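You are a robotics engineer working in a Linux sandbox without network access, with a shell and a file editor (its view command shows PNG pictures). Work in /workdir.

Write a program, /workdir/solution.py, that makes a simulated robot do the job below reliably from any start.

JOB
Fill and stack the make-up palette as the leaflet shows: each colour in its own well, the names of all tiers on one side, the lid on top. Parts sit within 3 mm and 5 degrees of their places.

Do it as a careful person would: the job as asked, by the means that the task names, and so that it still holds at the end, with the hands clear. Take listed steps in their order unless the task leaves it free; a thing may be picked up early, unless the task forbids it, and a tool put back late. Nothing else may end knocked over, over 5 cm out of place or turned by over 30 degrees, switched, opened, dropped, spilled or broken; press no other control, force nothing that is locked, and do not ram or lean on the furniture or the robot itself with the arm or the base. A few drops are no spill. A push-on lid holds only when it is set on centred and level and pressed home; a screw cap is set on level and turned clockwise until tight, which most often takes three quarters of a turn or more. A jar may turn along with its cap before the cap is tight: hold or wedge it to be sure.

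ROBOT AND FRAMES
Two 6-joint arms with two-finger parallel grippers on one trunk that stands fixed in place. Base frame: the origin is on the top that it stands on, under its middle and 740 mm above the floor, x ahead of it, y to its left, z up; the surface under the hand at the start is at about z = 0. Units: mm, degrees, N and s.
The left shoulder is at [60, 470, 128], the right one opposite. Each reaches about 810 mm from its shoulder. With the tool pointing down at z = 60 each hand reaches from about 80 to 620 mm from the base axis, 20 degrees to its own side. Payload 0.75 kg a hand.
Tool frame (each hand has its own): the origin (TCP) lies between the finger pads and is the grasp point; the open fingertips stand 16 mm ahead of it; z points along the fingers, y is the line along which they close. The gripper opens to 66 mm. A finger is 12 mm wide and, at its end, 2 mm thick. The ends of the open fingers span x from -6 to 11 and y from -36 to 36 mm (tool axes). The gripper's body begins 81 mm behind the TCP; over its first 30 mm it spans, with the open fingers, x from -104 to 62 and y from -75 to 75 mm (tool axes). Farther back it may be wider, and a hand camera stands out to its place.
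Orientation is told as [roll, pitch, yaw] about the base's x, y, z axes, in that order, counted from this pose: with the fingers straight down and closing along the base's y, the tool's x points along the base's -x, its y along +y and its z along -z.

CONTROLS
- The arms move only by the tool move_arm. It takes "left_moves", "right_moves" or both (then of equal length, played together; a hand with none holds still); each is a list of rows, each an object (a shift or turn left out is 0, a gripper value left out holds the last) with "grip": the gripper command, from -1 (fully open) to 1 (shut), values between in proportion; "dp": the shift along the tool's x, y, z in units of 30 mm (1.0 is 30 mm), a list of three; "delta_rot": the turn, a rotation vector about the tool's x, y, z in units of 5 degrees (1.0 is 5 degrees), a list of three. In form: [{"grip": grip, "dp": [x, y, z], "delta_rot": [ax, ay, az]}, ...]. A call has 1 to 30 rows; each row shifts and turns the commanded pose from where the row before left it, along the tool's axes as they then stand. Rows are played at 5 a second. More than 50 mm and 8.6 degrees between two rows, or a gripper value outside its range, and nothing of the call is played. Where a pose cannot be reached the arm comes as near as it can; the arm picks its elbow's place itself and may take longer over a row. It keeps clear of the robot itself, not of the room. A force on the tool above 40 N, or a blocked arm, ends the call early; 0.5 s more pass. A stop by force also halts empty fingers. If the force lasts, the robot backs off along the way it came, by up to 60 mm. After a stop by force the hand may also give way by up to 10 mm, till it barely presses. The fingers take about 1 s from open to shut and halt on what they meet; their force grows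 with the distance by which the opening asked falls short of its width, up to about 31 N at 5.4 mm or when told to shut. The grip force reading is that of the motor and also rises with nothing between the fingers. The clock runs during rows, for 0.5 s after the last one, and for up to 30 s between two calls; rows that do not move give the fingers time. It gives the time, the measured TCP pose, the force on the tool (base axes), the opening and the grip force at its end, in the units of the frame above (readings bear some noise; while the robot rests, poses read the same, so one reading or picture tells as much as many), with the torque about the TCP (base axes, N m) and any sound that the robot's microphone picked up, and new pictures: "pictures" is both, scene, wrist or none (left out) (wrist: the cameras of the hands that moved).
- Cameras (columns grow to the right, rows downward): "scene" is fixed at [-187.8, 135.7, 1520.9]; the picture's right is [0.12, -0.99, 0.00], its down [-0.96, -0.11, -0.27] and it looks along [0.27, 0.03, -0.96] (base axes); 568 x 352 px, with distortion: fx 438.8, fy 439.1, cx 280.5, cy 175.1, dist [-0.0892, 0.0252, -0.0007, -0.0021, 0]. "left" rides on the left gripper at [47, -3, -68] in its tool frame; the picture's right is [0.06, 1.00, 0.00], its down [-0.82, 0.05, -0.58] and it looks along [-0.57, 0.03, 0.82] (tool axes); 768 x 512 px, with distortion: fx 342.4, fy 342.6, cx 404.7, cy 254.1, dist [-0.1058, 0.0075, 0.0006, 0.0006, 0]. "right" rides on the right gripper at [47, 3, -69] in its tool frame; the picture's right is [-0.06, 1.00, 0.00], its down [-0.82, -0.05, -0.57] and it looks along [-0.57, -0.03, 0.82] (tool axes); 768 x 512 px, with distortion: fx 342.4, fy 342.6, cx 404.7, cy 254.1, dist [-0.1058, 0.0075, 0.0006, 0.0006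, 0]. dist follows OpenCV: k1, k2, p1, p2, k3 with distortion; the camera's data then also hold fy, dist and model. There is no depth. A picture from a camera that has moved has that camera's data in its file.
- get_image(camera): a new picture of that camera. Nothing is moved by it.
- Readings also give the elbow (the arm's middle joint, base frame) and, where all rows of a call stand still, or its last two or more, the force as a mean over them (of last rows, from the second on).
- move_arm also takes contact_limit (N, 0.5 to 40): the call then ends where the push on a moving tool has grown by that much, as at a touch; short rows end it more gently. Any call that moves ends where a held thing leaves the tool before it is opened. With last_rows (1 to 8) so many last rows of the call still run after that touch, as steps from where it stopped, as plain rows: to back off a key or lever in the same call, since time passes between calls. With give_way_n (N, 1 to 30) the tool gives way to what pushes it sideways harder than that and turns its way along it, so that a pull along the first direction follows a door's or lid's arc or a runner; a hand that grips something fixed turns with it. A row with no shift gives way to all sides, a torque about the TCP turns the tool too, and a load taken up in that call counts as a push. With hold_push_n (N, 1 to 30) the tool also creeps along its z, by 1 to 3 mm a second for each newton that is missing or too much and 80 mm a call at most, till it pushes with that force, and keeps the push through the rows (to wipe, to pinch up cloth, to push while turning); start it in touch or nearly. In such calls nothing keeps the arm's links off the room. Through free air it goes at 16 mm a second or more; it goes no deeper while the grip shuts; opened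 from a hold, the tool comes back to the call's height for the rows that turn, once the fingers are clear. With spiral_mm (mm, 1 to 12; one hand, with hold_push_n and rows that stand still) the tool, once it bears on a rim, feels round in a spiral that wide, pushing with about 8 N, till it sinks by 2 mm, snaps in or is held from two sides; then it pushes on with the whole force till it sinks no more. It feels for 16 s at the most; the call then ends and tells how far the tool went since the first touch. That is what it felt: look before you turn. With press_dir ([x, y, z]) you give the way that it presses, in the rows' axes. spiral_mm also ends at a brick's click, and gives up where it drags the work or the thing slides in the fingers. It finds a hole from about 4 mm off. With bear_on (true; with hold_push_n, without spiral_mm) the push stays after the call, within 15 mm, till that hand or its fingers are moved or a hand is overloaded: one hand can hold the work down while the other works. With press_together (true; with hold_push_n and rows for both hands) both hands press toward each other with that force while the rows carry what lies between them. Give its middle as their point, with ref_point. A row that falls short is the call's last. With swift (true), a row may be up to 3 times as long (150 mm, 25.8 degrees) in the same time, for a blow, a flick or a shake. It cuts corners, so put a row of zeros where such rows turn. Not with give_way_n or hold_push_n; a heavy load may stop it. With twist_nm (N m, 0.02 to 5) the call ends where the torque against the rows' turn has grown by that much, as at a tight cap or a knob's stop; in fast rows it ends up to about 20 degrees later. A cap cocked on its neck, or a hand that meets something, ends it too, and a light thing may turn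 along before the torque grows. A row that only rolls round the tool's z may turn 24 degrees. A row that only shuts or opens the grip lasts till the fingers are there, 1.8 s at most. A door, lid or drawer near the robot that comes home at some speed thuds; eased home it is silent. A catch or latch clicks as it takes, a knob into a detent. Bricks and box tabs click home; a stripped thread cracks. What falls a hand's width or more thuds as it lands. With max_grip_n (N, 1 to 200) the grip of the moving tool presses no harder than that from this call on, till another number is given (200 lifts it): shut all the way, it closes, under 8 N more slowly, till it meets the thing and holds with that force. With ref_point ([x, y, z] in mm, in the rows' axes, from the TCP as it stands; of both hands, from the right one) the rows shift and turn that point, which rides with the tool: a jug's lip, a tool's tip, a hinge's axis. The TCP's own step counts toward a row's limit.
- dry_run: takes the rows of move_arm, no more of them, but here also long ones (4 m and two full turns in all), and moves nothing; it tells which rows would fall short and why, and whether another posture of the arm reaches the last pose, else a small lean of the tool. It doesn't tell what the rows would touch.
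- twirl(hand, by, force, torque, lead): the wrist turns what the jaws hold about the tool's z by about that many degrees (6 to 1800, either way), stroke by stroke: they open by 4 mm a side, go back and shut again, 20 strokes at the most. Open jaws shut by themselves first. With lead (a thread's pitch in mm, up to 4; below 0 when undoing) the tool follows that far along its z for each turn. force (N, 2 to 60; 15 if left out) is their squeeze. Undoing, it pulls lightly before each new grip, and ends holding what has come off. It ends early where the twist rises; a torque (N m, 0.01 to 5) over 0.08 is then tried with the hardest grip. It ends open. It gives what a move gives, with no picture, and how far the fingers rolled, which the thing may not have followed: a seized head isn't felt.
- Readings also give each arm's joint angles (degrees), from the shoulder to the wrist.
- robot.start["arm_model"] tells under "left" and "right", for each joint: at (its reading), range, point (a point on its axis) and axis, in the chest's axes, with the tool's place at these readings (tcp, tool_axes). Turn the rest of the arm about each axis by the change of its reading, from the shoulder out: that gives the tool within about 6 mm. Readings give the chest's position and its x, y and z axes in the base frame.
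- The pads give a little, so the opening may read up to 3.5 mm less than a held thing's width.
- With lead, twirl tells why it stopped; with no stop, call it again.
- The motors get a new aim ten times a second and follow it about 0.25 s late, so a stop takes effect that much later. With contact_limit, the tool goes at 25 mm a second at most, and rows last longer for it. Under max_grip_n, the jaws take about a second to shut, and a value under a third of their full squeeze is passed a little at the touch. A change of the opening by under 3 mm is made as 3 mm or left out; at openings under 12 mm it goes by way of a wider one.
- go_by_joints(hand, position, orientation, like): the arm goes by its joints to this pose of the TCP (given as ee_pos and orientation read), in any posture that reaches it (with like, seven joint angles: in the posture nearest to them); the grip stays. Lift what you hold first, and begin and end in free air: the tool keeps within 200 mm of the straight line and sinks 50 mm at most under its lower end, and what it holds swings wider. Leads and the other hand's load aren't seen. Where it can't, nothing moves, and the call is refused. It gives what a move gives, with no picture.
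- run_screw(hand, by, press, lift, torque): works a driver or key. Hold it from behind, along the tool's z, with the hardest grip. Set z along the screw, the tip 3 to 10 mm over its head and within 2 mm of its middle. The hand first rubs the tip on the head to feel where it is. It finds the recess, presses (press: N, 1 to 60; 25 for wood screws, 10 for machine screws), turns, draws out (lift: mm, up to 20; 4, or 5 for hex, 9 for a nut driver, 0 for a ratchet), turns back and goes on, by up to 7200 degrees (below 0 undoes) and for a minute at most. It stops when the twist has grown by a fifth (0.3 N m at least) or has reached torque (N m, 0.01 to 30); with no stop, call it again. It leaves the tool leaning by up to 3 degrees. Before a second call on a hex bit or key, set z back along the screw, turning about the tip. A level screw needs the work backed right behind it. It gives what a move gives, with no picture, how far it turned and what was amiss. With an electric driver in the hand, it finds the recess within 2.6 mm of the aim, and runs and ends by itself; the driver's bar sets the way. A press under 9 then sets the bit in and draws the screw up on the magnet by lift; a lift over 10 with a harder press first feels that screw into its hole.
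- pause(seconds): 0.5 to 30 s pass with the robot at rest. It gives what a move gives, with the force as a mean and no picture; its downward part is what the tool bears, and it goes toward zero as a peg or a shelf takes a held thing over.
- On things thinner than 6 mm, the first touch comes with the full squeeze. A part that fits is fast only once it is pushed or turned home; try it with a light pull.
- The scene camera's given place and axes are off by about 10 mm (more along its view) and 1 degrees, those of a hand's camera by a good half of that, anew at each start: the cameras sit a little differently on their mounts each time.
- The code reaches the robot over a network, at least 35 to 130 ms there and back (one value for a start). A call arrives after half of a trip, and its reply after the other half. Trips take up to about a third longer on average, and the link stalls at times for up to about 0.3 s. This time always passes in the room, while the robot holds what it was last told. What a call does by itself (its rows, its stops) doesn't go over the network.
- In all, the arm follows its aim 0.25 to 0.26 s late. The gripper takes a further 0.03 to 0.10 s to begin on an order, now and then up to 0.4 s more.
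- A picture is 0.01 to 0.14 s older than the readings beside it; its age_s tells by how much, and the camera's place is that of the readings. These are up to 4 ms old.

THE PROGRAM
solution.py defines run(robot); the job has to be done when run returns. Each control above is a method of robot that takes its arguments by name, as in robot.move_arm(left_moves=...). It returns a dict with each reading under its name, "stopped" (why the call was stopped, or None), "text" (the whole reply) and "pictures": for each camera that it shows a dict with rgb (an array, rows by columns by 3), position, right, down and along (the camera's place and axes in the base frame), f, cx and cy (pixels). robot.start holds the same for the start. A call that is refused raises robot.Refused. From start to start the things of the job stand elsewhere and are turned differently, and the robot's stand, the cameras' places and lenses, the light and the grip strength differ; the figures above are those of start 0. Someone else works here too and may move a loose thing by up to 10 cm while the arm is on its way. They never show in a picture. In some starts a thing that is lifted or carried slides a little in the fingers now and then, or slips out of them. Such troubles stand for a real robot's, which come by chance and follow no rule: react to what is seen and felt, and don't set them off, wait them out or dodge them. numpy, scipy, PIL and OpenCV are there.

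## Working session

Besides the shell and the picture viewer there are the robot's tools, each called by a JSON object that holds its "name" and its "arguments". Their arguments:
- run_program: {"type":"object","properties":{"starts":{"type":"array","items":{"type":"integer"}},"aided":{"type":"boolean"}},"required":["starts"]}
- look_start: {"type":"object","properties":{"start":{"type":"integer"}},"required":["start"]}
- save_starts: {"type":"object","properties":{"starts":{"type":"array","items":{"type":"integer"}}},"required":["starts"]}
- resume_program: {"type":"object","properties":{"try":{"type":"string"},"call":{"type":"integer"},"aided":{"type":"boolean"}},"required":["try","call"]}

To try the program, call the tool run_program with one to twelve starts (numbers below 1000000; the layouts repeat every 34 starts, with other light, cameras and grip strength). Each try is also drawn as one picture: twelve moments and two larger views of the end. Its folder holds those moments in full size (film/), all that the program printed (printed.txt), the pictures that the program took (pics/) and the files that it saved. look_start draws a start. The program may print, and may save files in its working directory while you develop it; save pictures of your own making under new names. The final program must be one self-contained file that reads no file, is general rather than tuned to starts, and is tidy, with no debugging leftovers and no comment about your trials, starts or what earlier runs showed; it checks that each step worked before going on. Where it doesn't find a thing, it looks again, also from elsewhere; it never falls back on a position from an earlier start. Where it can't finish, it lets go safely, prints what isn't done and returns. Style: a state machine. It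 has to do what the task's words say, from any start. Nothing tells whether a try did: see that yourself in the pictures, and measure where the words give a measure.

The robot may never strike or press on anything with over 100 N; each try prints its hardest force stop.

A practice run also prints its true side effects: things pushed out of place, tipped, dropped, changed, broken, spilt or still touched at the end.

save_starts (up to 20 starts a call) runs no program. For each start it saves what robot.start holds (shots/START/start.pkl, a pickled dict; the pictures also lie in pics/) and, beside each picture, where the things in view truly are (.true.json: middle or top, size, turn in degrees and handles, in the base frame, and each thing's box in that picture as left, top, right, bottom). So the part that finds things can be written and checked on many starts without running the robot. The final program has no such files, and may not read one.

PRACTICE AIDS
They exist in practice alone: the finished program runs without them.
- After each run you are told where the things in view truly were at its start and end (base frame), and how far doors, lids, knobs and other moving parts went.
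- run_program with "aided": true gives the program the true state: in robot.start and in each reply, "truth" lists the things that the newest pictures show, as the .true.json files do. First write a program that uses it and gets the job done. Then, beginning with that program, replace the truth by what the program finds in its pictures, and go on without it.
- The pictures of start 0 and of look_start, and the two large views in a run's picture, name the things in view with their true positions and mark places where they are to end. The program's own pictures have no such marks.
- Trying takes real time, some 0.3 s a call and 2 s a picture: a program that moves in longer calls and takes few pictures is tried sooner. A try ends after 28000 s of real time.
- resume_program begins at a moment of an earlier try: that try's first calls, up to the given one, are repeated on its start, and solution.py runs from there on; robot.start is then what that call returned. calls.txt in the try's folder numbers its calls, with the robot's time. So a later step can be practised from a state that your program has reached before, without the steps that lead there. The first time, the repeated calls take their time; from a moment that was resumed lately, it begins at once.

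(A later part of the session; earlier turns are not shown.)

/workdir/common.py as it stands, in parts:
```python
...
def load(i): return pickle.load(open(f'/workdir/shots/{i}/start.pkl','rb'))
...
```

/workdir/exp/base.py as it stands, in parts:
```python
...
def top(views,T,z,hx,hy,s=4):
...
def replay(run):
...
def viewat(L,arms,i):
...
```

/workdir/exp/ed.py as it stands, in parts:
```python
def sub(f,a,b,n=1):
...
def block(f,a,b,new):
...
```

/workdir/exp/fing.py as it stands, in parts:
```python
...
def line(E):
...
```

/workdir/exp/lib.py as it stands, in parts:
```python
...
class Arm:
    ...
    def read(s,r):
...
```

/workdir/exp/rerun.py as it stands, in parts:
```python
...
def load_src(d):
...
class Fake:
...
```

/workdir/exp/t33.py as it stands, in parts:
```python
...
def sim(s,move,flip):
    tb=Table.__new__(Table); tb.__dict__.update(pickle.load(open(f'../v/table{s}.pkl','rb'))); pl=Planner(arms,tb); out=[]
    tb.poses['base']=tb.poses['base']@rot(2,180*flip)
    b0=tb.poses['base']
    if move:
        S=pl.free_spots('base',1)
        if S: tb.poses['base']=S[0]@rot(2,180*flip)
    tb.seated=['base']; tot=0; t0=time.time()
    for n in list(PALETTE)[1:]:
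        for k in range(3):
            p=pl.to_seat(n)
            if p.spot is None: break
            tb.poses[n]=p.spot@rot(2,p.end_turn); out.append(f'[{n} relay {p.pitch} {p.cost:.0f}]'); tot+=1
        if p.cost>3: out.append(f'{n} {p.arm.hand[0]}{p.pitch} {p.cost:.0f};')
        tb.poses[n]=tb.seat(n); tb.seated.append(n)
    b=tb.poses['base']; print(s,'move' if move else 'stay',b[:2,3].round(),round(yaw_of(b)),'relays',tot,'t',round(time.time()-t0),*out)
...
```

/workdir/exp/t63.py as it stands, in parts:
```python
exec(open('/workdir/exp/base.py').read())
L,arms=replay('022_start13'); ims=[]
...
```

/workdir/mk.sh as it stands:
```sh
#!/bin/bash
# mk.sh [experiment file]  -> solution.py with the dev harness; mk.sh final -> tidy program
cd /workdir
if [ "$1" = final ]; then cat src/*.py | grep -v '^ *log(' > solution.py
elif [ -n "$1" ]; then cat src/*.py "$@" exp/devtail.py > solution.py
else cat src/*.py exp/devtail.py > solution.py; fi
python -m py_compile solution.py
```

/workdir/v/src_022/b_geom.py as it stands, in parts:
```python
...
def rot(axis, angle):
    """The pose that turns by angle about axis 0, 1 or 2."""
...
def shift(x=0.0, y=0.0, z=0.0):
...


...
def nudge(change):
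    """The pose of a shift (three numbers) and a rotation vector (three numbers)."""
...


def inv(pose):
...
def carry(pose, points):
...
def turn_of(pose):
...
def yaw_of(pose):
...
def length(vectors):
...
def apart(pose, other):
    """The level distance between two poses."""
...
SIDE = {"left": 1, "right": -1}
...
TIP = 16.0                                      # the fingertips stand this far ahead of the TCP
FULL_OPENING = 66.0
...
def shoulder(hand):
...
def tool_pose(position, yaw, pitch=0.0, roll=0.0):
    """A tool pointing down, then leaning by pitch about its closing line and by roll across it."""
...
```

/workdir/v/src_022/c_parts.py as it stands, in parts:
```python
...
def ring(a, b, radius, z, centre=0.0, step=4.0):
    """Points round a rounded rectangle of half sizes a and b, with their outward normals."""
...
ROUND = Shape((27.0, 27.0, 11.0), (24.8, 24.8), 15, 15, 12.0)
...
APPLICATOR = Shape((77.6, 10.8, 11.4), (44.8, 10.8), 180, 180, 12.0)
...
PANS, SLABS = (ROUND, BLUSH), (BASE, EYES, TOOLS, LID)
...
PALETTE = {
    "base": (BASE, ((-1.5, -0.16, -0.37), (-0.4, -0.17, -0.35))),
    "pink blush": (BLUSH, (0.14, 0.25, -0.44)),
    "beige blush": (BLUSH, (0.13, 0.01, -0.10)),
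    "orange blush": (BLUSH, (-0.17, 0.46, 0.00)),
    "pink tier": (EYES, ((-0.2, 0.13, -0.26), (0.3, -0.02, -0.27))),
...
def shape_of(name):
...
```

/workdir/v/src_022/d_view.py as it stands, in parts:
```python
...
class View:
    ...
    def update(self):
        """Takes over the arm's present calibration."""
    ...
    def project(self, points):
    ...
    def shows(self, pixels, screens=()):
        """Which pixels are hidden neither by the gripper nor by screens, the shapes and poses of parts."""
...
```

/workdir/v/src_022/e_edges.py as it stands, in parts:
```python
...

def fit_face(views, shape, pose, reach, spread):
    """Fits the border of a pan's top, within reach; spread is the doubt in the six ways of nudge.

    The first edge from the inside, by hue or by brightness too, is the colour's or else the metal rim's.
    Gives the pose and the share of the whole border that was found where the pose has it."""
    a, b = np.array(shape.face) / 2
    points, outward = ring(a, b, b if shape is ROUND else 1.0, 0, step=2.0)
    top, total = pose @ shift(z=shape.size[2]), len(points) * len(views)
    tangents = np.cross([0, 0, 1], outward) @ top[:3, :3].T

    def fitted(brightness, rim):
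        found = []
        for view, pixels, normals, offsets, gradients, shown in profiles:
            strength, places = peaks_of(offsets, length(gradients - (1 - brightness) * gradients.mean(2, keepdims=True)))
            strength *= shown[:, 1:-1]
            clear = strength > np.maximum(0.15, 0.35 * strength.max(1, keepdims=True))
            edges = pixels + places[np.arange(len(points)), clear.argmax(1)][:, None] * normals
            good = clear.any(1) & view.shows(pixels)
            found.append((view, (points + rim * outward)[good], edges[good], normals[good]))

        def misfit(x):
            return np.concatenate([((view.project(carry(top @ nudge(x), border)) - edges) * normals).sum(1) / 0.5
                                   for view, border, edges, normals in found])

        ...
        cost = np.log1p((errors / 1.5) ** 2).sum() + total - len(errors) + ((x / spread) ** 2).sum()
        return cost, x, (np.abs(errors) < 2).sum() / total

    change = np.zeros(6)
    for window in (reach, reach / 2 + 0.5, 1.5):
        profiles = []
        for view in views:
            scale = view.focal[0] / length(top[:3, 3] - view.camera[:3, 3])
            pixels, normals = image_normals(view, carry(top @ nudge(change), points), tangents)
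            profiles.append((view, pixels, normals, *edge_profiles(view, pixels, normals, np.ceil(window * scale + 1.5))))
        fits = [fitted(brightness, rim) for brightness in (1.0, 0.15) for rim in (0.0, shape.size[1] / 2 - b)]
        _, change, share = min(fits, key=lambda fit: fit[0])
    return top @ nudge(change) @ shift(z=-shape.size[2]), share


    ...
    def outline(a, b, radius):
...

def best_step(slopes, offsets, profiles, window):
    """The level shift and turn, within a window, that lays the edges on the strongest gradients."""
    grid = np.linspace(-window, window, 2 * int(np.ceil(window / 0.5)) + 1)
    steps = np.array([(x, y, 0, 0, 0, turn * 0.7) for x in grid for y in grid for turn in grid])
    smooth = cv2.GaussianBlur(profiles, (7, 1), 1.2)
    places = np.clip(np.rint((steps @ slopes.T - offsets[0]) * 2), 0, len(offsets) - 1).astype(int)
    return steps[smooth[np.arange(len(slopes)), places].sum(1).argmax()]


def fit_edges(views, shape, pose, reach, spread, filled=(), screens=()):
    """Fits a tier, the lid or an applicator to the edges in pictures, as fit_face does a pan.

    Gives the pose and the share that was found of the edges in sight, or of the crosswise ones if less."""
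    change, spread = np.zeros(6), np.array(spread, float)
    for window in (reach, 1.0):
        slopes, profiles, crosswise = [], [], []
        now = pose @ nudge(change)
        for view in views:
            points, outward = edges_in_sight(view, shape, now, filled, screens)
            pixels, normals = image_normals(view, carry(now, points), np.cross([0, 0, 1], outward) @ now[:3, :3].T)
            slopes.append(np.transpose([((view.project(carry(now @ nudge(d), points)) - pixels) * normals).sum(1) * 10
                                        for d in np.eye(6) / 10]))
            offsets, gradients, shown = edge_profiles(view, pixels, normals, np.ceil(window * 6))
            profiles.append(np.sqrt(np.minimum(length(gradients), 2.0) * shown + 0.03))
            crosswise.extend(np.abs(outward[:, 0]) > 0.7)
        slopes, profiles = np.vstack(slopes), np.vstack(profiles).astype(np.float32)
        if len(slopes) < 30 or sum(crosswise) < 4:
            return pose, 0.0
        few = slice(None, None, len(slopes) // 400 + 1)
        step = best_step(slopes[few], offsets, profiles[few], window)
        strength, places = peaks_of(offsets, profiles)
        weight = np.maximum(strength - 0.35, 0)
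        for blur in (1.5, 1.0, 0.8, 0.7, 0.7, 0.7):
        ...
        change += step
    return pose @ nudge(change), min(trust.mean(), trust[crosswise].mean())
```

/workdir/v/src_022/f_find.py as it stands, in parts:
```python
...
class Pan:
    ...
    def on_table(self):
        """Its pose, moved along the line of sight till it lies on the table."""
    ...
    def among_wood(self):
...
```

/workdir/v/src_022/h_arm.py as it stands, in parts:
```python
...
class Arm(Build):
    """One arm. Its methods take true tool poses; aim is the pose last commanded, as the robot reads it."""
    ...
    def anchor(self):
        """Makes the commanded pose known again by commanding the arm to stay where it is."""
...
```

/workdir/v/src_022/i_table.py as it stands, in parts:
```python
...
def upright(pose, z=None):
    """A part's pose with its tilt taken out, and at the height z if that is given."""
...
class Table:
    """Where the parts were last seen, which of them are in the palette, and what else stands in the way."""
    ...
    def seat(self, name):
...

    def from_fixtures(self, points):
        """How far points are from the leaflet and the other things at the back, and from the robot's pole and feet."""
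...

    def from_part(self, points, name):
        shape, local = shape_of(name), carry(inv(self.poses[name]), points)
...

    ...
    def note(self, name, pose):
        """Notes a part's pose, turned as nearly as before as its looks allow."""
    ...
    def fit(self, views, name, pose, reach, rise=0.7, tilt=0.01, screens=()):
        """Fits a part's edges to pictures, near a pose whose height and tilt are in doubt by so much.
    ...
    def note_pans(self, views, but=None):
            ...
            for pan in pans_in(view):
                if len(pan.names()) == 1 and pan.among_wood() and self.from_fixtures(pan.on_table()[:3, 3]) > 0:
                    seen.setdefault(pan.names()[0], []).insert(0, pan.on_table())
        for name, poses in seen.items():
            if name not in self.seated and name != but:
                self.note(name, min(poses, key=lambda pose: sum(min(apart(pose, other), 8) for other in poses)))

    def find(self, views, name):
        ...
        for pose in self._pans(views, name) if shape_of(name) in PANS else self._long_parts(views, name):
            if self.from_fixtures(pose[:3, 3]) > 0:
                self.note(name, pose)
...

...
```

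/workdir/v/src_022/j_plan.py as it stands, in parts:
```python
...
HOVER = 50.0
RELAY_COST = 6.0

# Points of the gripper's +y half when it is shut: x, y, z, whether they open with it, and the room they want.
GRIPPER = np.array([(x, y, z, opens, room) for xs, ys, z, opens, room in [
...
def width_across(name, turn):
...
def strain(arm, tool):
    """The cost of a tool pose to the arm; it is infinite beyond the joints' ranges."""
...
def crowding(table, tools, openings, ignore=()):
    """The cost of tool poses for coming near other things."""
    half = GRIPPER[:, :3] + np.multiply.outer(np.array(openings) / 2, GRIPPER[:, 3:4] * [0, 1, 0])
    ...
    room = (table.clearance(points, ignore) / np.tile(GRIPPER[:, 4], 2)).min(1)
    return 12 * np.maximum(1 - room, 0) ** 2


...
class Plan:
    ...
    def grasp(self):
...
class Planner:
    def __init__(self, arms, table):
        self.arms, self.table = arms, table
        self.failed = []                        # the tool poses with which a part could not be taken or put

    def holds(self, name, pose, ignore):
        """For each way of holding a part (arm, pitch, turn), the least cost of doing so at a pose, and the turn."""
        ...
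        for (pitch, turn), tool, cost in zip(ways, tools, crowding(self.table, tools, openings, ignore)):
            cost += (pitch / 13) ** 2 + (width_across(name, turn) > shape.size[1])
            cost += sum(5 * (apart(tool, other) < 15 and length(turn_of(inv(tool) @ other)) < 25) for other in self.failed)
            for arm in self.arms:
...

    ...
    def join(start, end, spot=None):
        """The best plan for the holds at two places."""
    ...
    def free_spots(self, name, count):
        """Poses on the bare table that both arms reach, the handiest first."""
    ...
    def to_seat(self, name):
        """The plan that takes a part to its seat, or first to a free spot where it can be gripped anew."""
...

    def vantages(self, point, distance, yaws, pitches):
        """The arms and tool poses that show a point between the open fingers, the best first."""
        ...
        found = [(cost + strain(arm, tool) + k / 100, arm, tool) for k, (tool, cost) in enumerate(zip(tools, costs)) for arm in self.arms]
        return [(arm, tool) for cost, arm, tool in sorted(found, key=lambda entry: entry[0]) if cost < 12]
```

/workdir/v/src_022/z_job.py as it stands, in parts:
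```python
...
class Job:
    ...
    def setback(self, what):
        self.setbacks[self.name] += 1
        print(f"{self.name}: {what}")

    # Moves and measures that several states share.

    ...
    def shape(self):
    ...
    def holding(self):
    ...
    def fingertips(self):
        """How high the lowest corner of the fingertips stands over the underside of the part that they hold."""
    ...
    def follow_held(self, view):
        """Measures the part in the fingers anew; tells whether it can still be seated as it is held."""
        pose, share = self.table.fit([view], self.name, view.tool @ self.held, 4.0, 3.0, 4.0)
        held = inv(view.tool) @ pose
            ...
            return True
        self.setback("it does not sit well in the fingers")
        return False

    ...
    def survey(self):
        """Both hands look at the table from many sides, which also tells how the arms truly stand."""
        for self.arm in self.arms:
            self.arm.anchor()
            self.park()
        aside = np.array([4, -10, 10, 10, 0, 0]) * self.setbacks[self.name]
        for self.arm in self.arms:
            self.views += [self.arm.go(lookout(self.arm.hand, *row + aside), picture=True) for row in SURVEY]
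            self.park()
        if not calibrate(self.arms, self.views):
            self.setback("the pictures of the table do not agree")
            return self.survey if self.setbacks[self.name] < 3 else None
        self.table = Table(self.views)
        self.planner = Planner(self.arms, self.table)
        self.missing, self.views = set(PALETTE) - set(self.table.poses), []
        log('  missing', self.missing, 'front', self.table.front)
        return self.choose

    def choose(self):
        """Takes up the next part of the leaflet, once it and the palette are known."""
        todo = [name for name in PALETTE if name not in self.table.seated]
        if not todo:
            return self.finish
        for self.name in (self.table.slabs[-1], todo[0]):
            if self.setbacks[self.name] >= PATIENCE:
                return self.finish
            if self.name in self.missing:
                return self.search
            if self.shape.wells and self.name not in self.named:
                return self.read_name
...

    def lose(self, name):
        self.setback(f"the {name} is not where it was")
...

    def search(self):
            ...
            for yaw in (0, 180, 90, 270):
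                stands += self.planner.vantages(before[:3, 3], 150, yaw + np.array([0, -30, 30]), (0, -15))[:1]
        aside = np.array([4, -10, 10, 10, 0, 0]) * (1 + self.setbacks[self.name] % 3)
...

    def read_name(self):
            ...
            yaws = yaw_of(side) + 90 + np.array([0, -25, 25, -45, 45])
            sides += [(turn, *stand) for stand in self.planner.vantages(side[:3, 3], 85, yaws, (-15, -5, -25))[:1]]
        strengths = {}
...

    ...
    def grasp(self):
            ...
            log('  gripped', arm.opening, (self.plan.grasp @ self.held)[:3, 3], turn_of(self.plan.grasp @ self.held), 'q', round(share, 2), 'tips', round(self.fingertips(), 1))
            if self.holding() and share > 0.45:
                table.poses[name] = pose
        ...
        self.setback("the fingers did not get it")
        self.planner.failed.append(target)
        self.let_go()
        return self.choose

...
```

View /workdir/v/a.png

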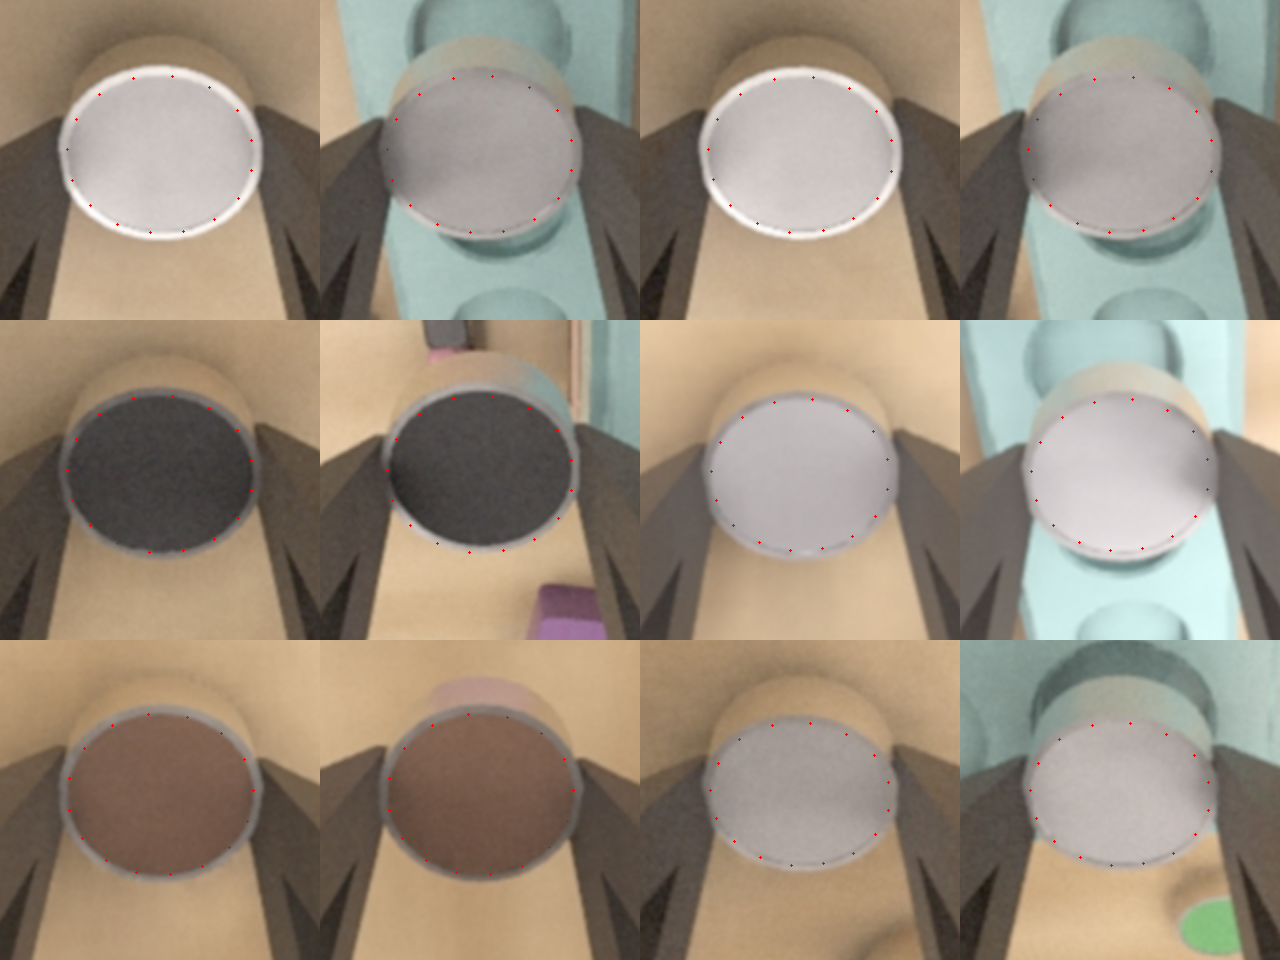

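```bash
cd /workdir && cat exp/ed.py && cat > /tmp/e.py <<'E'
import sys; sys.path.insert(0,'/workdir/exp')
from ed import *
# --- edges
sub('e_edges','''def fit_face(views, shape, pose, reach, spread):
    """Fits the border of a pan's top, within reach; spread is the doubt in the six ways of nudge.
''','''def fit_face(views, shape, pose, reach, spread, turn=0):
    """Fits the border of a pan's top, within reach; spread is the doubt in the six ways of nudge, turned by turn.
''')
sub('e_edges','''    tangents = np.cross([0, 0, 1], outward) @ top[:3, :3].T

''','''    tangents = np.cross([0, 0, 1], outward) @ top[:3, :3].T

    def moved(x):
        return top @ rot(2, turn) @ nudge(x) @ rot(2, -turn)

''')
sub('e_edges','carry(top @ nudge(x), border)','carry(moved(x), border)')
sub('e_edges','carry(top @ nudge(change), points)','carry(moved(change), points)')
sub('e_edges','return top @ nudge(change) @ shift','return moved(change) @ shift')
block('e_edges','def best_step(','    smooth =','''def best_step(slopes, offsets, profiles, window, ways):
    """The two shifts and the turn, within a window, that lay the edges on the strongest gradients."""
    grid = np.linspace(-window, window, 2 * int(np.ceil(window / 0.5)) + 1)
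    steps = np.array(list(itertools.product(grid, grid, 0.7 * grid))) @ np.eye(6)[ways]
''')
sub('e_edges','''def fit_edges(views, shape, pose, reach, spread, filled=(), screens=()):
    """Fits a tier, the lid or an applicator to the edges in pictures, as fit_face does a pan.

    Gives the pose and the share that was found of the edges in sight, or of the crosswise ones if less."""''',
'''def fit_edges(views, shape, pose, reach, spread, filled=(), screens=(), ways=(0, 1, 5)):
    """Fits a tier, the lid or an applicator to the edges in pictures, as fit_face does a pan; it searches three ways.

    Gives the pose and the share that was found of the edges in sight, or less if crosswise ones are missing."""''')
sub('e_edges','if len(slopes) < 30 or sum(crosswise) < 4:','if len(slopes) < 30:')
sub('e_edges','profiles[few], window)','profiles[few], window, list(ways))')
sub('e_edges','''min(trust.mean(), trust[crosswise].mean())''','''min(trust.mean(), (trust[crosswise].sum() + 20 * trust.mean()) / (sum(crosswise) + 20))


def fit_held(view, shape, held, turn):
    """Fits a part between the fingers, where it can only slide along the pads and swing about the closing line.

    Gives its pose in the tool's frame and how well that is borne out. A slide has to show plainly to count."""
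    fits = []
    for reach, slack in ((1.5, 0.3), (5.0, 4.0)):
        spread = np.array([slack, 0.3, slack, 0.3, 1.5 * slack, 0.3])
        if shape in PANS:
            fits.append(fit_face([view], shape, view.tool @ held, reach, spread, turn))
        else:
            fits.append(fit_edges([view], shape, view.tool @ held, reach, spread, ways=(0, 2, 4)))
    pose, share = fits[int(fits[1][1] > fits[0][1] + 0.1)]
    return inv(view.tool) @ pose, share''')
E
python3 /tmp/e.py; cat > /tmp/b.py <<'E'
exec(open('/workdir/exp/base.py').read())
log=lambda *a:None
rng=np.random.default_rng(0)
S={}
for run in sys.argv[1:]:
    L,arms=replay(run); rec=pickle.load(open(f'/workdir/v/held_{run}.pkl','rb'))
    for kind,i,name,held in rec:
        if kind=='grip': h0=held; continue
        v=viewat(L,arms,i); sh=shape_of(name)
        turn=yaw_of(inv(h0))-180; turn=np.round(turn/sh.step)*sh.step
        slid=lambda h: length(carry(h,sh.outline())-carry(h0,sh.outline())).max()
        h,q=fit_held(v,sh,h0,turn)
        if slid(h)>1.0 or q<0.5: print(run[4:],i,name,f'{slid(h):.1f} q {q:.2f}',(inv(h0)@h)[:3,3].round(1),turn_of(inv(h0)@h).round(0))
        k='pan' if sh in PANS else 'app' if sh is APPLICATOR else 'slab'
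        for lab,d in (('z3',[0,0,-3,0,0,0]),('x3',[3,0,-1,0,0,0]),('p5',[0,0,-2,0,5,0]),('z8',[0,0,-8,0,0,0]),('p25',[0,0,-2,0,25,0])):
            F=h@rot(2,turn)@shift(z=6); wrong=F@nudge(-np.array(d,float))@inv(F)@h
            h2,q2=fit_held(v,sh,wrong,turn)
            S.setdefault((k,lab),[]).append((length(carry(h2,sh.outline())-carry(h,sh.outline())).max(),q2))
for k in sorted(S):
    a=np.array(S[k]); bad=a[:,0]>2; print(k,len(a),'err',np.percentile(a[:,0],[50,90,100]),'bad',bad.sum(),'q of bad',np.percentile(a[bad,1],[10,50,90,100]) if bad.any() else '')
E
timeout 570 python3 /tmp/b.py 022_start3 022_start8 022_start14
```

```text
def sub(f,a,b,n=1):
    f='/workdir/src/'+f; s=open(f).read(); assert s.count(a)>=1,(f,a); assert n!=1 or s.count(a)==1,('many',f,a); open(f,'w').write(s.replace(a,b))
def block(f,a,b,new):
    f='/workdir/src/'+f; s=open(f).read(); i=s.index(a); j=s.index(b,i+1) if b else len(s); open(f,'w').write(s[:i]+new+s[j:])Traceback (most recent call last):
  File "/tmp/e.py", line 4, in <module>
    sub('e_edges','''def fit_face(views, shape, pose, reach, spread):
    ~~~^^^^^^^^^^^^^^^^^^^^^^^^^^^^^^^^^^^^^^^^^^^^^^^^^^^^^^^^^^^^^^
        """Fits the border of a pan's top, within reach; spread is the doubt in the six ways of nudge.
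        ^^^^^^^^^^^^^^^^^^^^^^^^^^^^^^^^^^^^^^^^^^^^^^^^^^^^^^^^^^^^^^^^^^^^^^^^^^^^^^^^^^^^^^^^^^^^^^
    ''','''def fit_face(views, shape, pose, reach, spread, turn=0):
    ^^^^^^^^^^^^^^^^^^^^^^^^^^^^^^^^^^^^^^^^^^^^^^^^^^^^^^^^^^^^^^^
        """Fits the border of a pan's top, within reach; spread is the doubt in the six ways of nudge, turned by turn.
        ^^^^^^^^^^^^^^^^^^^^^^^^^^^^^^^^^^^^^^^^^^^^^^^^^^^^^^^^^^^^^^^^^^^^^^^^^^^^^^^^^^^^^^^^^^^^^^^^^^^^^^^^^^^^^^
    ''')
    ^^^^
  File "/workdir/exp/ed.py", line 2, in sub
    f='/workdir/src/'+f; s=open(f).read(); assert s.count(a)>=1,(f,a); assert n!=1 or s.count(a)==1,('many',f,a); open(f,'w').write(s.replace(a,b))
                           ~~~~^^^
FileNotFoundError: [Errno 2] No such file or directory: '/workdir/src/e_edges'
Traceback (most recent call last):
  File "/tmp/b.py", line 12, in <module>
    h,q=fit_held(v,sh,h0,turn)
        ^^^^^^^^
NameError: name 'fit_held' is not defined
```

```bash
cd /workdir && sed -i "s#f='/workdir/src/'+f;#f='/workdir/src/'+f.replace('.py','')+'.py';#" exp/ed.py && python3 /tmp/e.py && timeout 570 python3 /tmp/b.py 022_start3 022_start8 022_start14
```

```text
start14 225 silver pan 0.3 q 0.39 [ 0.   0.2 -0.1] [0. 0. 0.]
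start14 242 silver pan 0.1 q 0.39 [ 0.  0. -0.] [ 0. -0. -0.]
start14 298 black pan 1.2 q 0.75 [-0.4  0.1 -1. ] [0. 1. 0.]
start14 300 black pan 1.2 q 0.72 [-0.5  0.1 -0.9] [0. 1. 0.]
('pan', 'p25') 81 err [ 0.36  2.11 10.38] bad 9 q of bad [0.37 0.47 0.61 0.61]
('pan', 'p5') 81 err [0.27 1.51 3.4 ] bad 7 q of bad [0.38 0.47 0.62 0.67]
('pan', 'x3') 81 err [1.82 2.95 3.73] bad 27 q of bad [0.46 0.64 0.68 0.69]
('pan', 'z3') 81 err [1.93 2.28 6.2 ] bad 37 q of bad [0.5  0.67 0.69 0.72]
('pan', 'z8') 81 err [ 0.54  7.92 15.  ] bad 15 q of bad [0.09 0.39 0.58 0.67]
('slab', 'p25') 14 err [45.   45.47 45.58] bad 14 q of bad [0.24 0.26 0.29 0.31]
('slab', 'p5') 14 err [0.14 1.18 1.96] bad 0 q of bad 
('slab', 'x3') 14 err [0.09 0.15 3.11] bad 1 q of bad [0.63 0.63 0.63 0.63]
('slab', 'z3') 14 err [0.13 2.79 3.02] bad 3 q of bad [0.59 0.61 0.61 0.62]
('slab', 'z8') 14 err [0.57 3.31 8.73] bad 3 q of bad [0.37 0.48 0.48 0.48]
```

```bash
cd /workdir && python3 - <<'E'
import sys; sys.path.insert(0,'/workdir/exp')
from ed import *
sub('e_edges','''    for reach, slack in ((1.5, 0.3), (5.0, 4.0)):
        spread = np.array([slack, 0.3, slack, 0.3, 1.5 * slack, 0.3])''','''    for reach, slack in ((1.5, 0.04), (5.0, 4.0)):
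        spread = np.array([slack, 0.2, slack, 0.3, 1.5 * slack, 0.3])''')
E
timeout 570 python3 /tmp/b.py 022_start3 022_start8 022_start14
```

```text
start3 221 silver pan 2.2 q 0.64 [ 1.  -0.2 -1.9] [-0.  0. -0.]
start8 211 silver pan 0.1 q 0.47 [ 0.  -0.1 -0. ] [-0.  0.  0.]
start14 225 silver pan 0.1 q 0.42 [-0.   0.1 -0. ] [0. 0. 0.]
start14 242 silver pan 0.1 q 0.39 [-0.  0.  0.] [ 0. -0. -0.]
start14 244 silver pan 1.8 q 0.53 [ 0.6 -0.  -1.6] [0. 0. 0.]
start14 284 purple pan 1.9 q 0.64 [-0.4 -0.9  1.4] [ 1. -0. -0.]
start14 298 black pan 2.0 q 0.75 [ 0.3  0.  -1.9] [ 0. -0. -0.]
start14 300 black pan 1.9 q 0.75 [ 0.2  0.  -1.8] [0. 0. 0.]
('pan', 'p25') 81 err [ 0.44  2.16 10.36] bad 9 q of bad [0.35 0.44 0.59 0.61]
('pan', 'p5') 81 err [0.4  1.22 6.55] bad 5 q of bad [0.44 0.5  0.64 0.67]
('pan', 'x3') 81 err [0.45 1.21 3.55] bad 5 q of bad [0.48 0.64 0.67 0.67]
('pan', 'z3') 81 err [0.48 1.39 6.91] bad 4 q of bad [0.48 0.64 0.67 0.67]
('pan', 'z8') 81 err [ 0.63  5.77 14.7 ] bad 13 q of bad [0.17 0.25 0.6  0.64]
('slab', 'p25') 14 err [45.36 45.37 45.39] bad 14 q of bad [0.23 0.25 0.28 0.3 ]
('slab', 'p5') 14 err [0.23 1.25 2.  ] bad 1 q of bad [0.57 0.57 0.57 0.57]
('slab', 'x3') 14 err [0.21 0.27 0.28] bad 0 q of bad 
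('slab', 'z3') 14 err [0.22 0.27 0.33] bad 0 q of bad 
('slab', 'z8') 14 err [0.6  3.14 3.85] bad 3 q of bad [0.43 0.48 0.49 0.49]
```

```bash
cd /workdir && cat > /tmp/p.py <<'E'
_eis=edges_in_sight
TURN=[0]
def edges_in_sight(view,shape,pose,filled,screens):
    if shape not in PANS: return _eis(view,shape,pose,filled,screens)
    eye=carry(inv(pose),view.camera[:3,3]); R=rot(2,-TURN[0])
    E=[]
    for (a,b),z in ((np.array(shape.face)/2,11),(np.array(shape.size[:2])/2,11),(np.array(shape.size[:2])/2,0.2)):
        p,n=ring(a,b,b if shape is ROUND else 1.0,z,step=2.0); p=carry(R,p); n=carry(R,n)
        k=((eye-p)*n).sum(1)/(eye[2]-z)>(0.15 if z<1 else -9)
        E.append((p[k],n[k]))
    p,n=[np.vstack(x) for x in zip(*E)]; s=view.shows(view.project(carry(pose,p)))
    return p[s],n[s]
def fit_held(view, shape, held, turn):
    fits=[]; TURN[0]=turn if shape in PANS else 0
    for reach, slack in ((0.5, 0.04), (5.0, 4.0)):
        spread = np.array([slack, 0.2, slack, 0.3, 1.5 * slack, 0.3])
        p,q=fit_edges([view], shape, view.tool @ held@rot(2,TURN[0]), reach, spread, ways=(0, 2, 4)); fits.append((p@rot(2,-TURN[0]),q))
    pose, share = fits[int(fits[1][1] > fits[0][1] + 0.08)]
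    return inv(view.tool) @ pose, share
E
sed -i 's#^rng=#exec(open("/tmp/p.py").read())\nrng=#' /tmp/b.py; timeout 570 python3 /tmp/b.py 022_start3 022_start8 022_start14
```

```text
start3 47 pink blush 1.1 q 0.70 [ 0.5  0.  -0.5] [-0. -1. -0.]
start3 49 pink blush 1.4 q 0.72 [ 0.6 -0.  -0.8] [ 0. -1. -0.]
start3 60 beige blush 1.6 q 0.65 [ 0.7  0.  -0.8] [-0. -1. -0.]
start3 62 beige blush 1.6 q 0.71 [ 0.7  0.  -0.9] [-0. -1. -0.]
start3 75 orange blush 1.3 q 0.85 [-0.6 -0.  -0.7] [ 0.  1. -0.]
start3 177 red pan 2.1 q 0.71 [ 1.5 -0.1 -1.2] [ 0. -1.  0.]
start3 221 silver pan 3.3 q 0.73 [ 1.8 -0.1 -2.5] [ 0. -1.  0.]
start3 251 blue pan 2.2 q 0.70 [-1.  -0.9 -1.6] [ 0. -0.  0.]
start3 267 blue pan 2.0 q 0.71 [-1.  -0.9 -1.4] [ 0. -0.  0.]
start8 59 pink blush 1.8 q 0.69 [-0.8  0.  -1.1] [ 0.  1. -0.]
start8 61 pink blush 1.8 q 0.71 [-0.8  0.  -1.1] [-0.  1. -0.]
start8 72 beige blush 1.7 q 0.70 [ 0.8  0.  -0.9] [-0. -2. -0.]
start8 74 beige blush 1.6 q 0.71 [ 0.8  0.  -0.9] [-0. -1. -0.]
start8 119 cream pan 1.6 q 0.79 [-0.9 -0.2 -1.1] [-0.  1.  0.]
start8 213 silver pan 2.9 q 0.78 [ 1.6 -0.1 -1.8] [ 0. -3.  0.]
start8 244 blue pan 1.0 q 0.72 [-0.1  0.4 -0.8] [-1. -0.  0.]
start8 246 blue pan 1.6 q 0.75 [-0.2  0.8 -1.3] [0. 0. 0.]
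start8 274 black pan 2.2 q 0.64 [ 0.9  0.  -2. ] [ 0. -0.  0.]
start8 276 black pan 2.6 q 0.67 [ 1.1 -0.  -2.1] [ 0. -1.  0.]
start14 86 orange blush 1.6 q 0.76 [ 1.4 -0.  -0.6] [ 0.  0. -0.]
start14 284 purple pan 2.2 q 0.79 [ 0.4  1.4 -1.6] [-0.  0. -0.]
start14 286 purple pan 3.3 q 0.80 [ 0.6  2.3 -2.2] [ 0. -0.  0.]
start14 298 black pan 2.9 q 0.70 [ 0.6  0.  -2.7] [0. 0. 0.]
start14 300 black pan 3.2 q 0.71 [ 0.9  0.  -3.1] [-0. -0.  0.]
('pan', 'p25') 81 err [ 8.73 12.38 19.06] bad 81 q of bad [0.44 0.54 0.65 0.69]
('pan', 'p5') 81 err [0.79 2.05 3.22] bad 11 q of bad [0.63 0.7  0.74 0.78]
('pan', 'x3') 81 err [0.62 1.67 2.1 ] bad 1 q of bad [0.7 0.7 0.7 0.7]
('pan', 'z3') 81 err [0.62 1.8  3.84] bad 4 q of bad [0.7  0.73 0.76 0.78]
('pan', 'z8') 81 err [ 0.69  4.53 11.39] bad 15 q of bad [0.53 0.65 0.73 0.75]
('slab', 'p25') 14 err [45.35 45.37 45.38] bad 14 q of bad [0.23 0.25 0.28 0.3 ]
('slab', 'p5') 14 err [0.24 1.25 2.03] bad 1 q of bad [0.57 0.57 0.57 0.57]
('slab', 'x3') 14 err [0.2  0.26 0.29] bad 0 q of bad 
('slab', 'z3') 14 err [0.22 0.28 0.33] bad 0 q of bad 
('slab', 'z8') 14 err [0.61 3.2  3.71] bad 3 q of bad [0.44 0.48 0.49 0.49]
```

```bash
cd /workdir && cat > /tmp/e.py <<'E'
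import sys; sys.path.insert(0,'/workdir/exp')
from ed import *
block('z_job','''        pose, share = self.table.fit([view], self.name, view.tool @ self.held''','''        self.setback("it does not sit well''','''        held, share = fit_held(view, self.shape, self.held, self.plan.turn)
        log('  held', (inv(self.held) @ held)[:3, 3], turn_of(inv(self.held) @ held), 'slid', round(length(carry(held, self.shape.outline()) - carry(self.held, self.shape.outline())).max(), 1), 'q', round(share, 2), 'opening', self.arm.opening)
        if share > 0.35 and self.holding():
            self.held = held
            if self.shape in SLABS or self.fingertips() > 2.0:
                return True
''')
sub('z_job','if self.holding() and share > 0.45:','if self.holding() and share > 0.35:')
# --- table: plausible places, foresight
sub('i_table','''    def from_part(self, points, name):''','''    def may_hold(self, pose):
        """Whether a part could lie here: off the fixtures and within an arm's reach."""
        reach = min(length(pose[:2, 3] - shoulder(hand)[:2]) for hand in SIDE)
        return self.from_fixtures(pose[:3, 3]) > 0 and reach < 700 and pose[0, 3] < self.front + 80

    def from_part(self, points, name):''')
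sub('i_table','pan.among_wood() and self.from_fixtures(pan.on_table()[:3, 3]) > 0:','pan.among_wood() and self.may_hold(pan.on_table()):')
sub('i_table','if self.from_fixtures(pose[:3, 3]) > 0:','if self.may_hold(pose):')
sub('i_table','''            if name not in self.seated and name != but:
                self.note(name, min(poses, key=lambda pose: sum(min(apart(pose, other), 8) for other in poses)))''','''            pose = min(poses, key=lambda pose: sum(min(apart(pose, other), 8) for other in poses))
            if name not in self.seated and name != but and apart(pose, self.poses.get(name, pose)) < 130:
                self.note(name, pose)''')
sub('i_table','''    def from_fixtures(self, points):''','''    def at_turn_of(self, name):
        """The table as it will be when all parts before this one are in the palette."""
        table = copy(self)
        table.poses = dict(self.poses)
        for part in list(PALETTE)[1:list(PALETTE).index(name)]:
            table.poses[part] = table.seat(part)
        return table

    def from_fixtures(self, points):''')
# --- planner
sub('j_plan','''    """The cost of tool poses for coming near other things."""''','''    """The cost of tool poses for coming near other things; it is TOUCHING where they touch."""''')
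sub('j_plan','return 12 * np.maximum','return TOUCHING * np.maximum')
sub('j_plan','RELAY_COST = 6.0\n','RELAY_COST = 6.0\nTOUCHING = 12.0\n')
sub('j_plan','if cost < 12]','if cost < TOUCHING]')
sub('j_plan','''        self.failed = []                        # the tool poses with which a part could not be taken or put''','''        self.tried = {name: [] for name in PALETTE}     # the tool poses with which each part was to be taken or put''')
sub('j_plan','''            cost += (pitch / 13) ** 2 + (width_across(name, turn) > shape.size[1])''','''            cost += (pitch / 13) ** 2 + (width_across(name, turn) > shape.size[1]) if cost < TOUCHING else np.inf''')
sub('j_plan','for other in self.failed)','for other in self.tried[name])')
sub('j_plan','''    def vantages(''','''    def to_safety(self, name):
        """The plan that takes a part to a free spot before the growing palette hems it in; None if there is no need."""
        def cost_at_its_turn(pose):
            return min(later.holds(name, pose, [name]).values())[0]

        later, pose = Planner(self.arms, self.table.at_turn_of(name)), upright(self.table.poses[name])
        cost = cost_at_its_turn(pose)
        if cost < RELAY_COST:
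            return None
        start, plans = self.holds(name, pose, [name]), []
        for spot in self.free_spots(name, 10):
            plans.append(self.join(start, self.holds(name, spot, [name]), spot))
            plans[-1].cost += cost_at_its_turn(spot) + RELAY_COST / 2
        return min((plan for plan in plans if plan.cost < cost), key=lambda plan: plan.cost, default=None)

    def vantages(''')
E
python3 /tmp/e.py; cat > exp/plansim.py <<'E'
from base import *
class R: start=load(0)
arms=[Arm(R,h) for h in SIDE]
def sim(f,flip):
    tb=Table.__new__(Table); tb.__dict__.update(pickle.load(open(f,'rb'))); pl=Planner(arms,tb); out=[]
    tb.poses['base']=tb.poses['base']@rot(2,180*flip)
    tb.seated=['base']; t0=time.time()
    for n in list(PALETTE)[1:]:
        if shape_of(n) in SLABS:
            for o in list(PALETTE)[list(PALETTE).index(n)+1:]:
                p=pl.to_safety(o)
                if p: out.append(f'<{o} safety before {n} {p.cost:.0f} {p.spot[:2,3]}>'); tb.poses[o]=p.spot@rot(2,p.end_turn)
        for k in range(3):
            p=pl.to_seat(n)
            if p.spot is None: break
            tb.poses[n]=p.spot@rot(2,p.end_turn); out.append(f'[{n} relay {p.pitch} {p.cost:.0f}]')
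        if p.cost>5: out.append(f'{n} {p.arm.hand[0]}{p.pitch} {p.cost:.0f};')
        tb.poses[n]=tb.seat(n); tb.seated.append(n)
    b=tb.poses['base']; print(f.split('table')[-1][:-4],b[:2,3].round(),round(yaw_of(b)),'t',round(time.time()-t0),*out)
for f in sys.argv[1:]: sim(f,0)
E
cd exp; timeout 500 python3 plansim.py ../v/table*.pkl
```

```text
10 [209. -40.] 6 t 2 second applicator r0 5;
11 [334.  54.] 86 t 3 pink blush r-20 7; orange blush l-28 10; second applicator r-35 18;
12 [363.  53.] 90 t 2 red pan l-20 5; [second applicator relay -10 10]
13 [145. 226.] 114 t 3 [teal tier relay 0 6] [first applicator relay 0 6] [second applicator relay -28 18] [lid relay 0 6]
3 [223. 118.] 175 t 4 yellow pan r-35 18; silver pan r-20 5; [white tier relay 0 6] first applicator l-28 10; [second applicator relay 0 6] [lid relay 0 6]
6 [193. -57.] 48 t 2 beige blush l-20 7;
7 [324. -33.] 88 t 2 beige blush r-20 7; cream pan l-20 5; first applicator r-28 10;
8 [284.  31.] 85 t 2 pink blush l0 6; yellow pan r-28 10;
_022_start13 [145. 227.] 114 t 3 [teal tier relay 0 6] [first applicator relay 0 6] [second applicator relay -35 21] [lid relay 0 6]
_022_start14 [333. -57.] 91 t 2 <first applicator safety before pink tier 3 [120.   0.]>
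_022_start3 [223. 118.] 175 t 4 yellow pan r-35 31; silver pan r-20 5; blue pan r-20 5; [white tier relay 0 6] first applicator l-28 10; [second applicator relay 0 6] [lid relay 0 6]
_022_start8 [284.  31.] 85 t 3 yellow pan r-28 12;
```

```bash
cd /workdir && cat > /tmp/e.py <<'E'
import sys; sys.path.insert(0,'/workdir/exp')
from ed import *
sub('j_plan','''        self.tried = {name: [] for name in PALETTE}     # the tool poses with which each part was to be taken or put''','''        self.failed = []                        # the parts and tool poses of all setbacks

    def bad_luck(self, name, tool):
        """The cost of a tool pose for being like one that has failed with this part."""
        return sum(5 * (part == name and apart(tool, other) < 15 and length(turn_of(inv(tool) @ other)) < 25)
                   for part, other in self.failed)''')
sub('j_plan','''            cost += sum(5 * (apart(tool, other) < 15 and length(turn_of(inv(tool) @ other)) < 25) for other in self.tried[name])
''','''            cost += self.bad_luck(name, tool)
''')
block('j_plan','    def vantages(',None,'''    def vantage(self, name, point, distance, yaws, pitches):
        """The best arm and tool pose to show a point between the open fingers, in a list that is empty if there is none."""
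        ways = list(itertools.product(yaws, pitches))
        tools = [tool_pose(point, yaw, pitch) @ shift(0.5 * distance, 0, -0.87 * distance - TIP) for yaw, pitch in ways]
        costs = crowding(self.table, [shift(z=-15) @ tool for tool in tools], [FULL_OPENING] * len(tools))
        found = [(cost + strain(arm, tool) + k / 100, arm, tool) for k, (tool, cost) in enumerate(zip(tools, costs)) for arm in self.arms]
        found = sorted((entry for entry in found if entry[0] < TOUCHING), key=lambda entry: entry[0] + self.bad_luck(name, entry[2]))
        return [(arm, tool) for _, arm, tool in found[:1]]
''')
sub('z_job','self.planner.vantages(before[:3, 3], 150, yaw + np.array([0, -30, 30]), (0, -15))[:1]','self.planner.vantage(self.name, before[:3, 3], 150, yaw + np.array([0, -30, 30]), (0, -15))')
sub('z_job','self.planner.vantages(side[:3, 3], 85, yaws, (-15, -5, -25))[:1]]','self.planner.vantage(self.name, side[:3, 3], 85, yaws, (-15, -5, -25))]')
sub('z_job','''        self.planner.failed.append(target)
''','')
sub('z_job','''        self.setbacks[self.name] += 1
        print''','''        self.setbacks[self.name] += 1
        if self.planner:
            self.planner.failed.append((self.name, self.arm.tool))
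        print''')
block('z_job','''        self.arm.anchor()
        self.plan = self.planner.to_seat''','    def lose(','''        self.arm.anchor()
        return self.make_room if self.shape in SLABS else self.prepare

    def make_room(self):
        """Before the palette grows higher, moves away the parts that it would hem in."""
        for name in list(PALETTE)[list(PALETTE).index(self.name) + 1:]:
            if name in self.missing and self.setbacks[name] < 3:
                self.name = name
                return self.search
            if self.setbacks[name] < 3 and (plan := self.planner.to_safety(name)):
                self.name, self.plan = name, plan
                log('  safety', name, self.plan.arm.hand, 'cost', round(self.plan.cost, 1), 'spot', self.plan.spot[:2, 3])
                return self.approach
        return self.prepare

    def prepare(self):
        """Picks the arm and the grasp."""
        self.plan = self.planner.to_seat(self.name)
        log('  plan', self.plan.arm.hand, 'turn', self.plan.turn, self.plan.end_turn, 'pitch', self.plan.pitch, 'cost', round(self.plan.cost, 1), 'spot', self.plan.spot is not None and self.plan.spot[:2, 3])
        if self.plan.cost == np.inf:
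            self.setback("it cannot be gripped where it is thought to be")
            self.missing.add(self.name)
            return self.choose
        return self.approach

''')
E
python3 /tmp/e.py && ./mk.sh && cat > /tmp/m.py <<'E'
exec(open('/workdir/exp/rerun.py').read())
import resource
G=load_src('/workdir/src'); R=Fake('022_start3'); G['REC']=R
J=G['Job'](R); J.survey(); print(resource.getrusage(0).ru_maxrss/1e3,'MB')
E
time python3 /tmp/m.py; free -m | head -2
```

```text
402.356 MB
               total        used        free      shared  buff/cache   available
Mem:            3984         316        3306          13         591        3668
real	0m51.716s
user	0m57.981s
sys	0m0.559s
```

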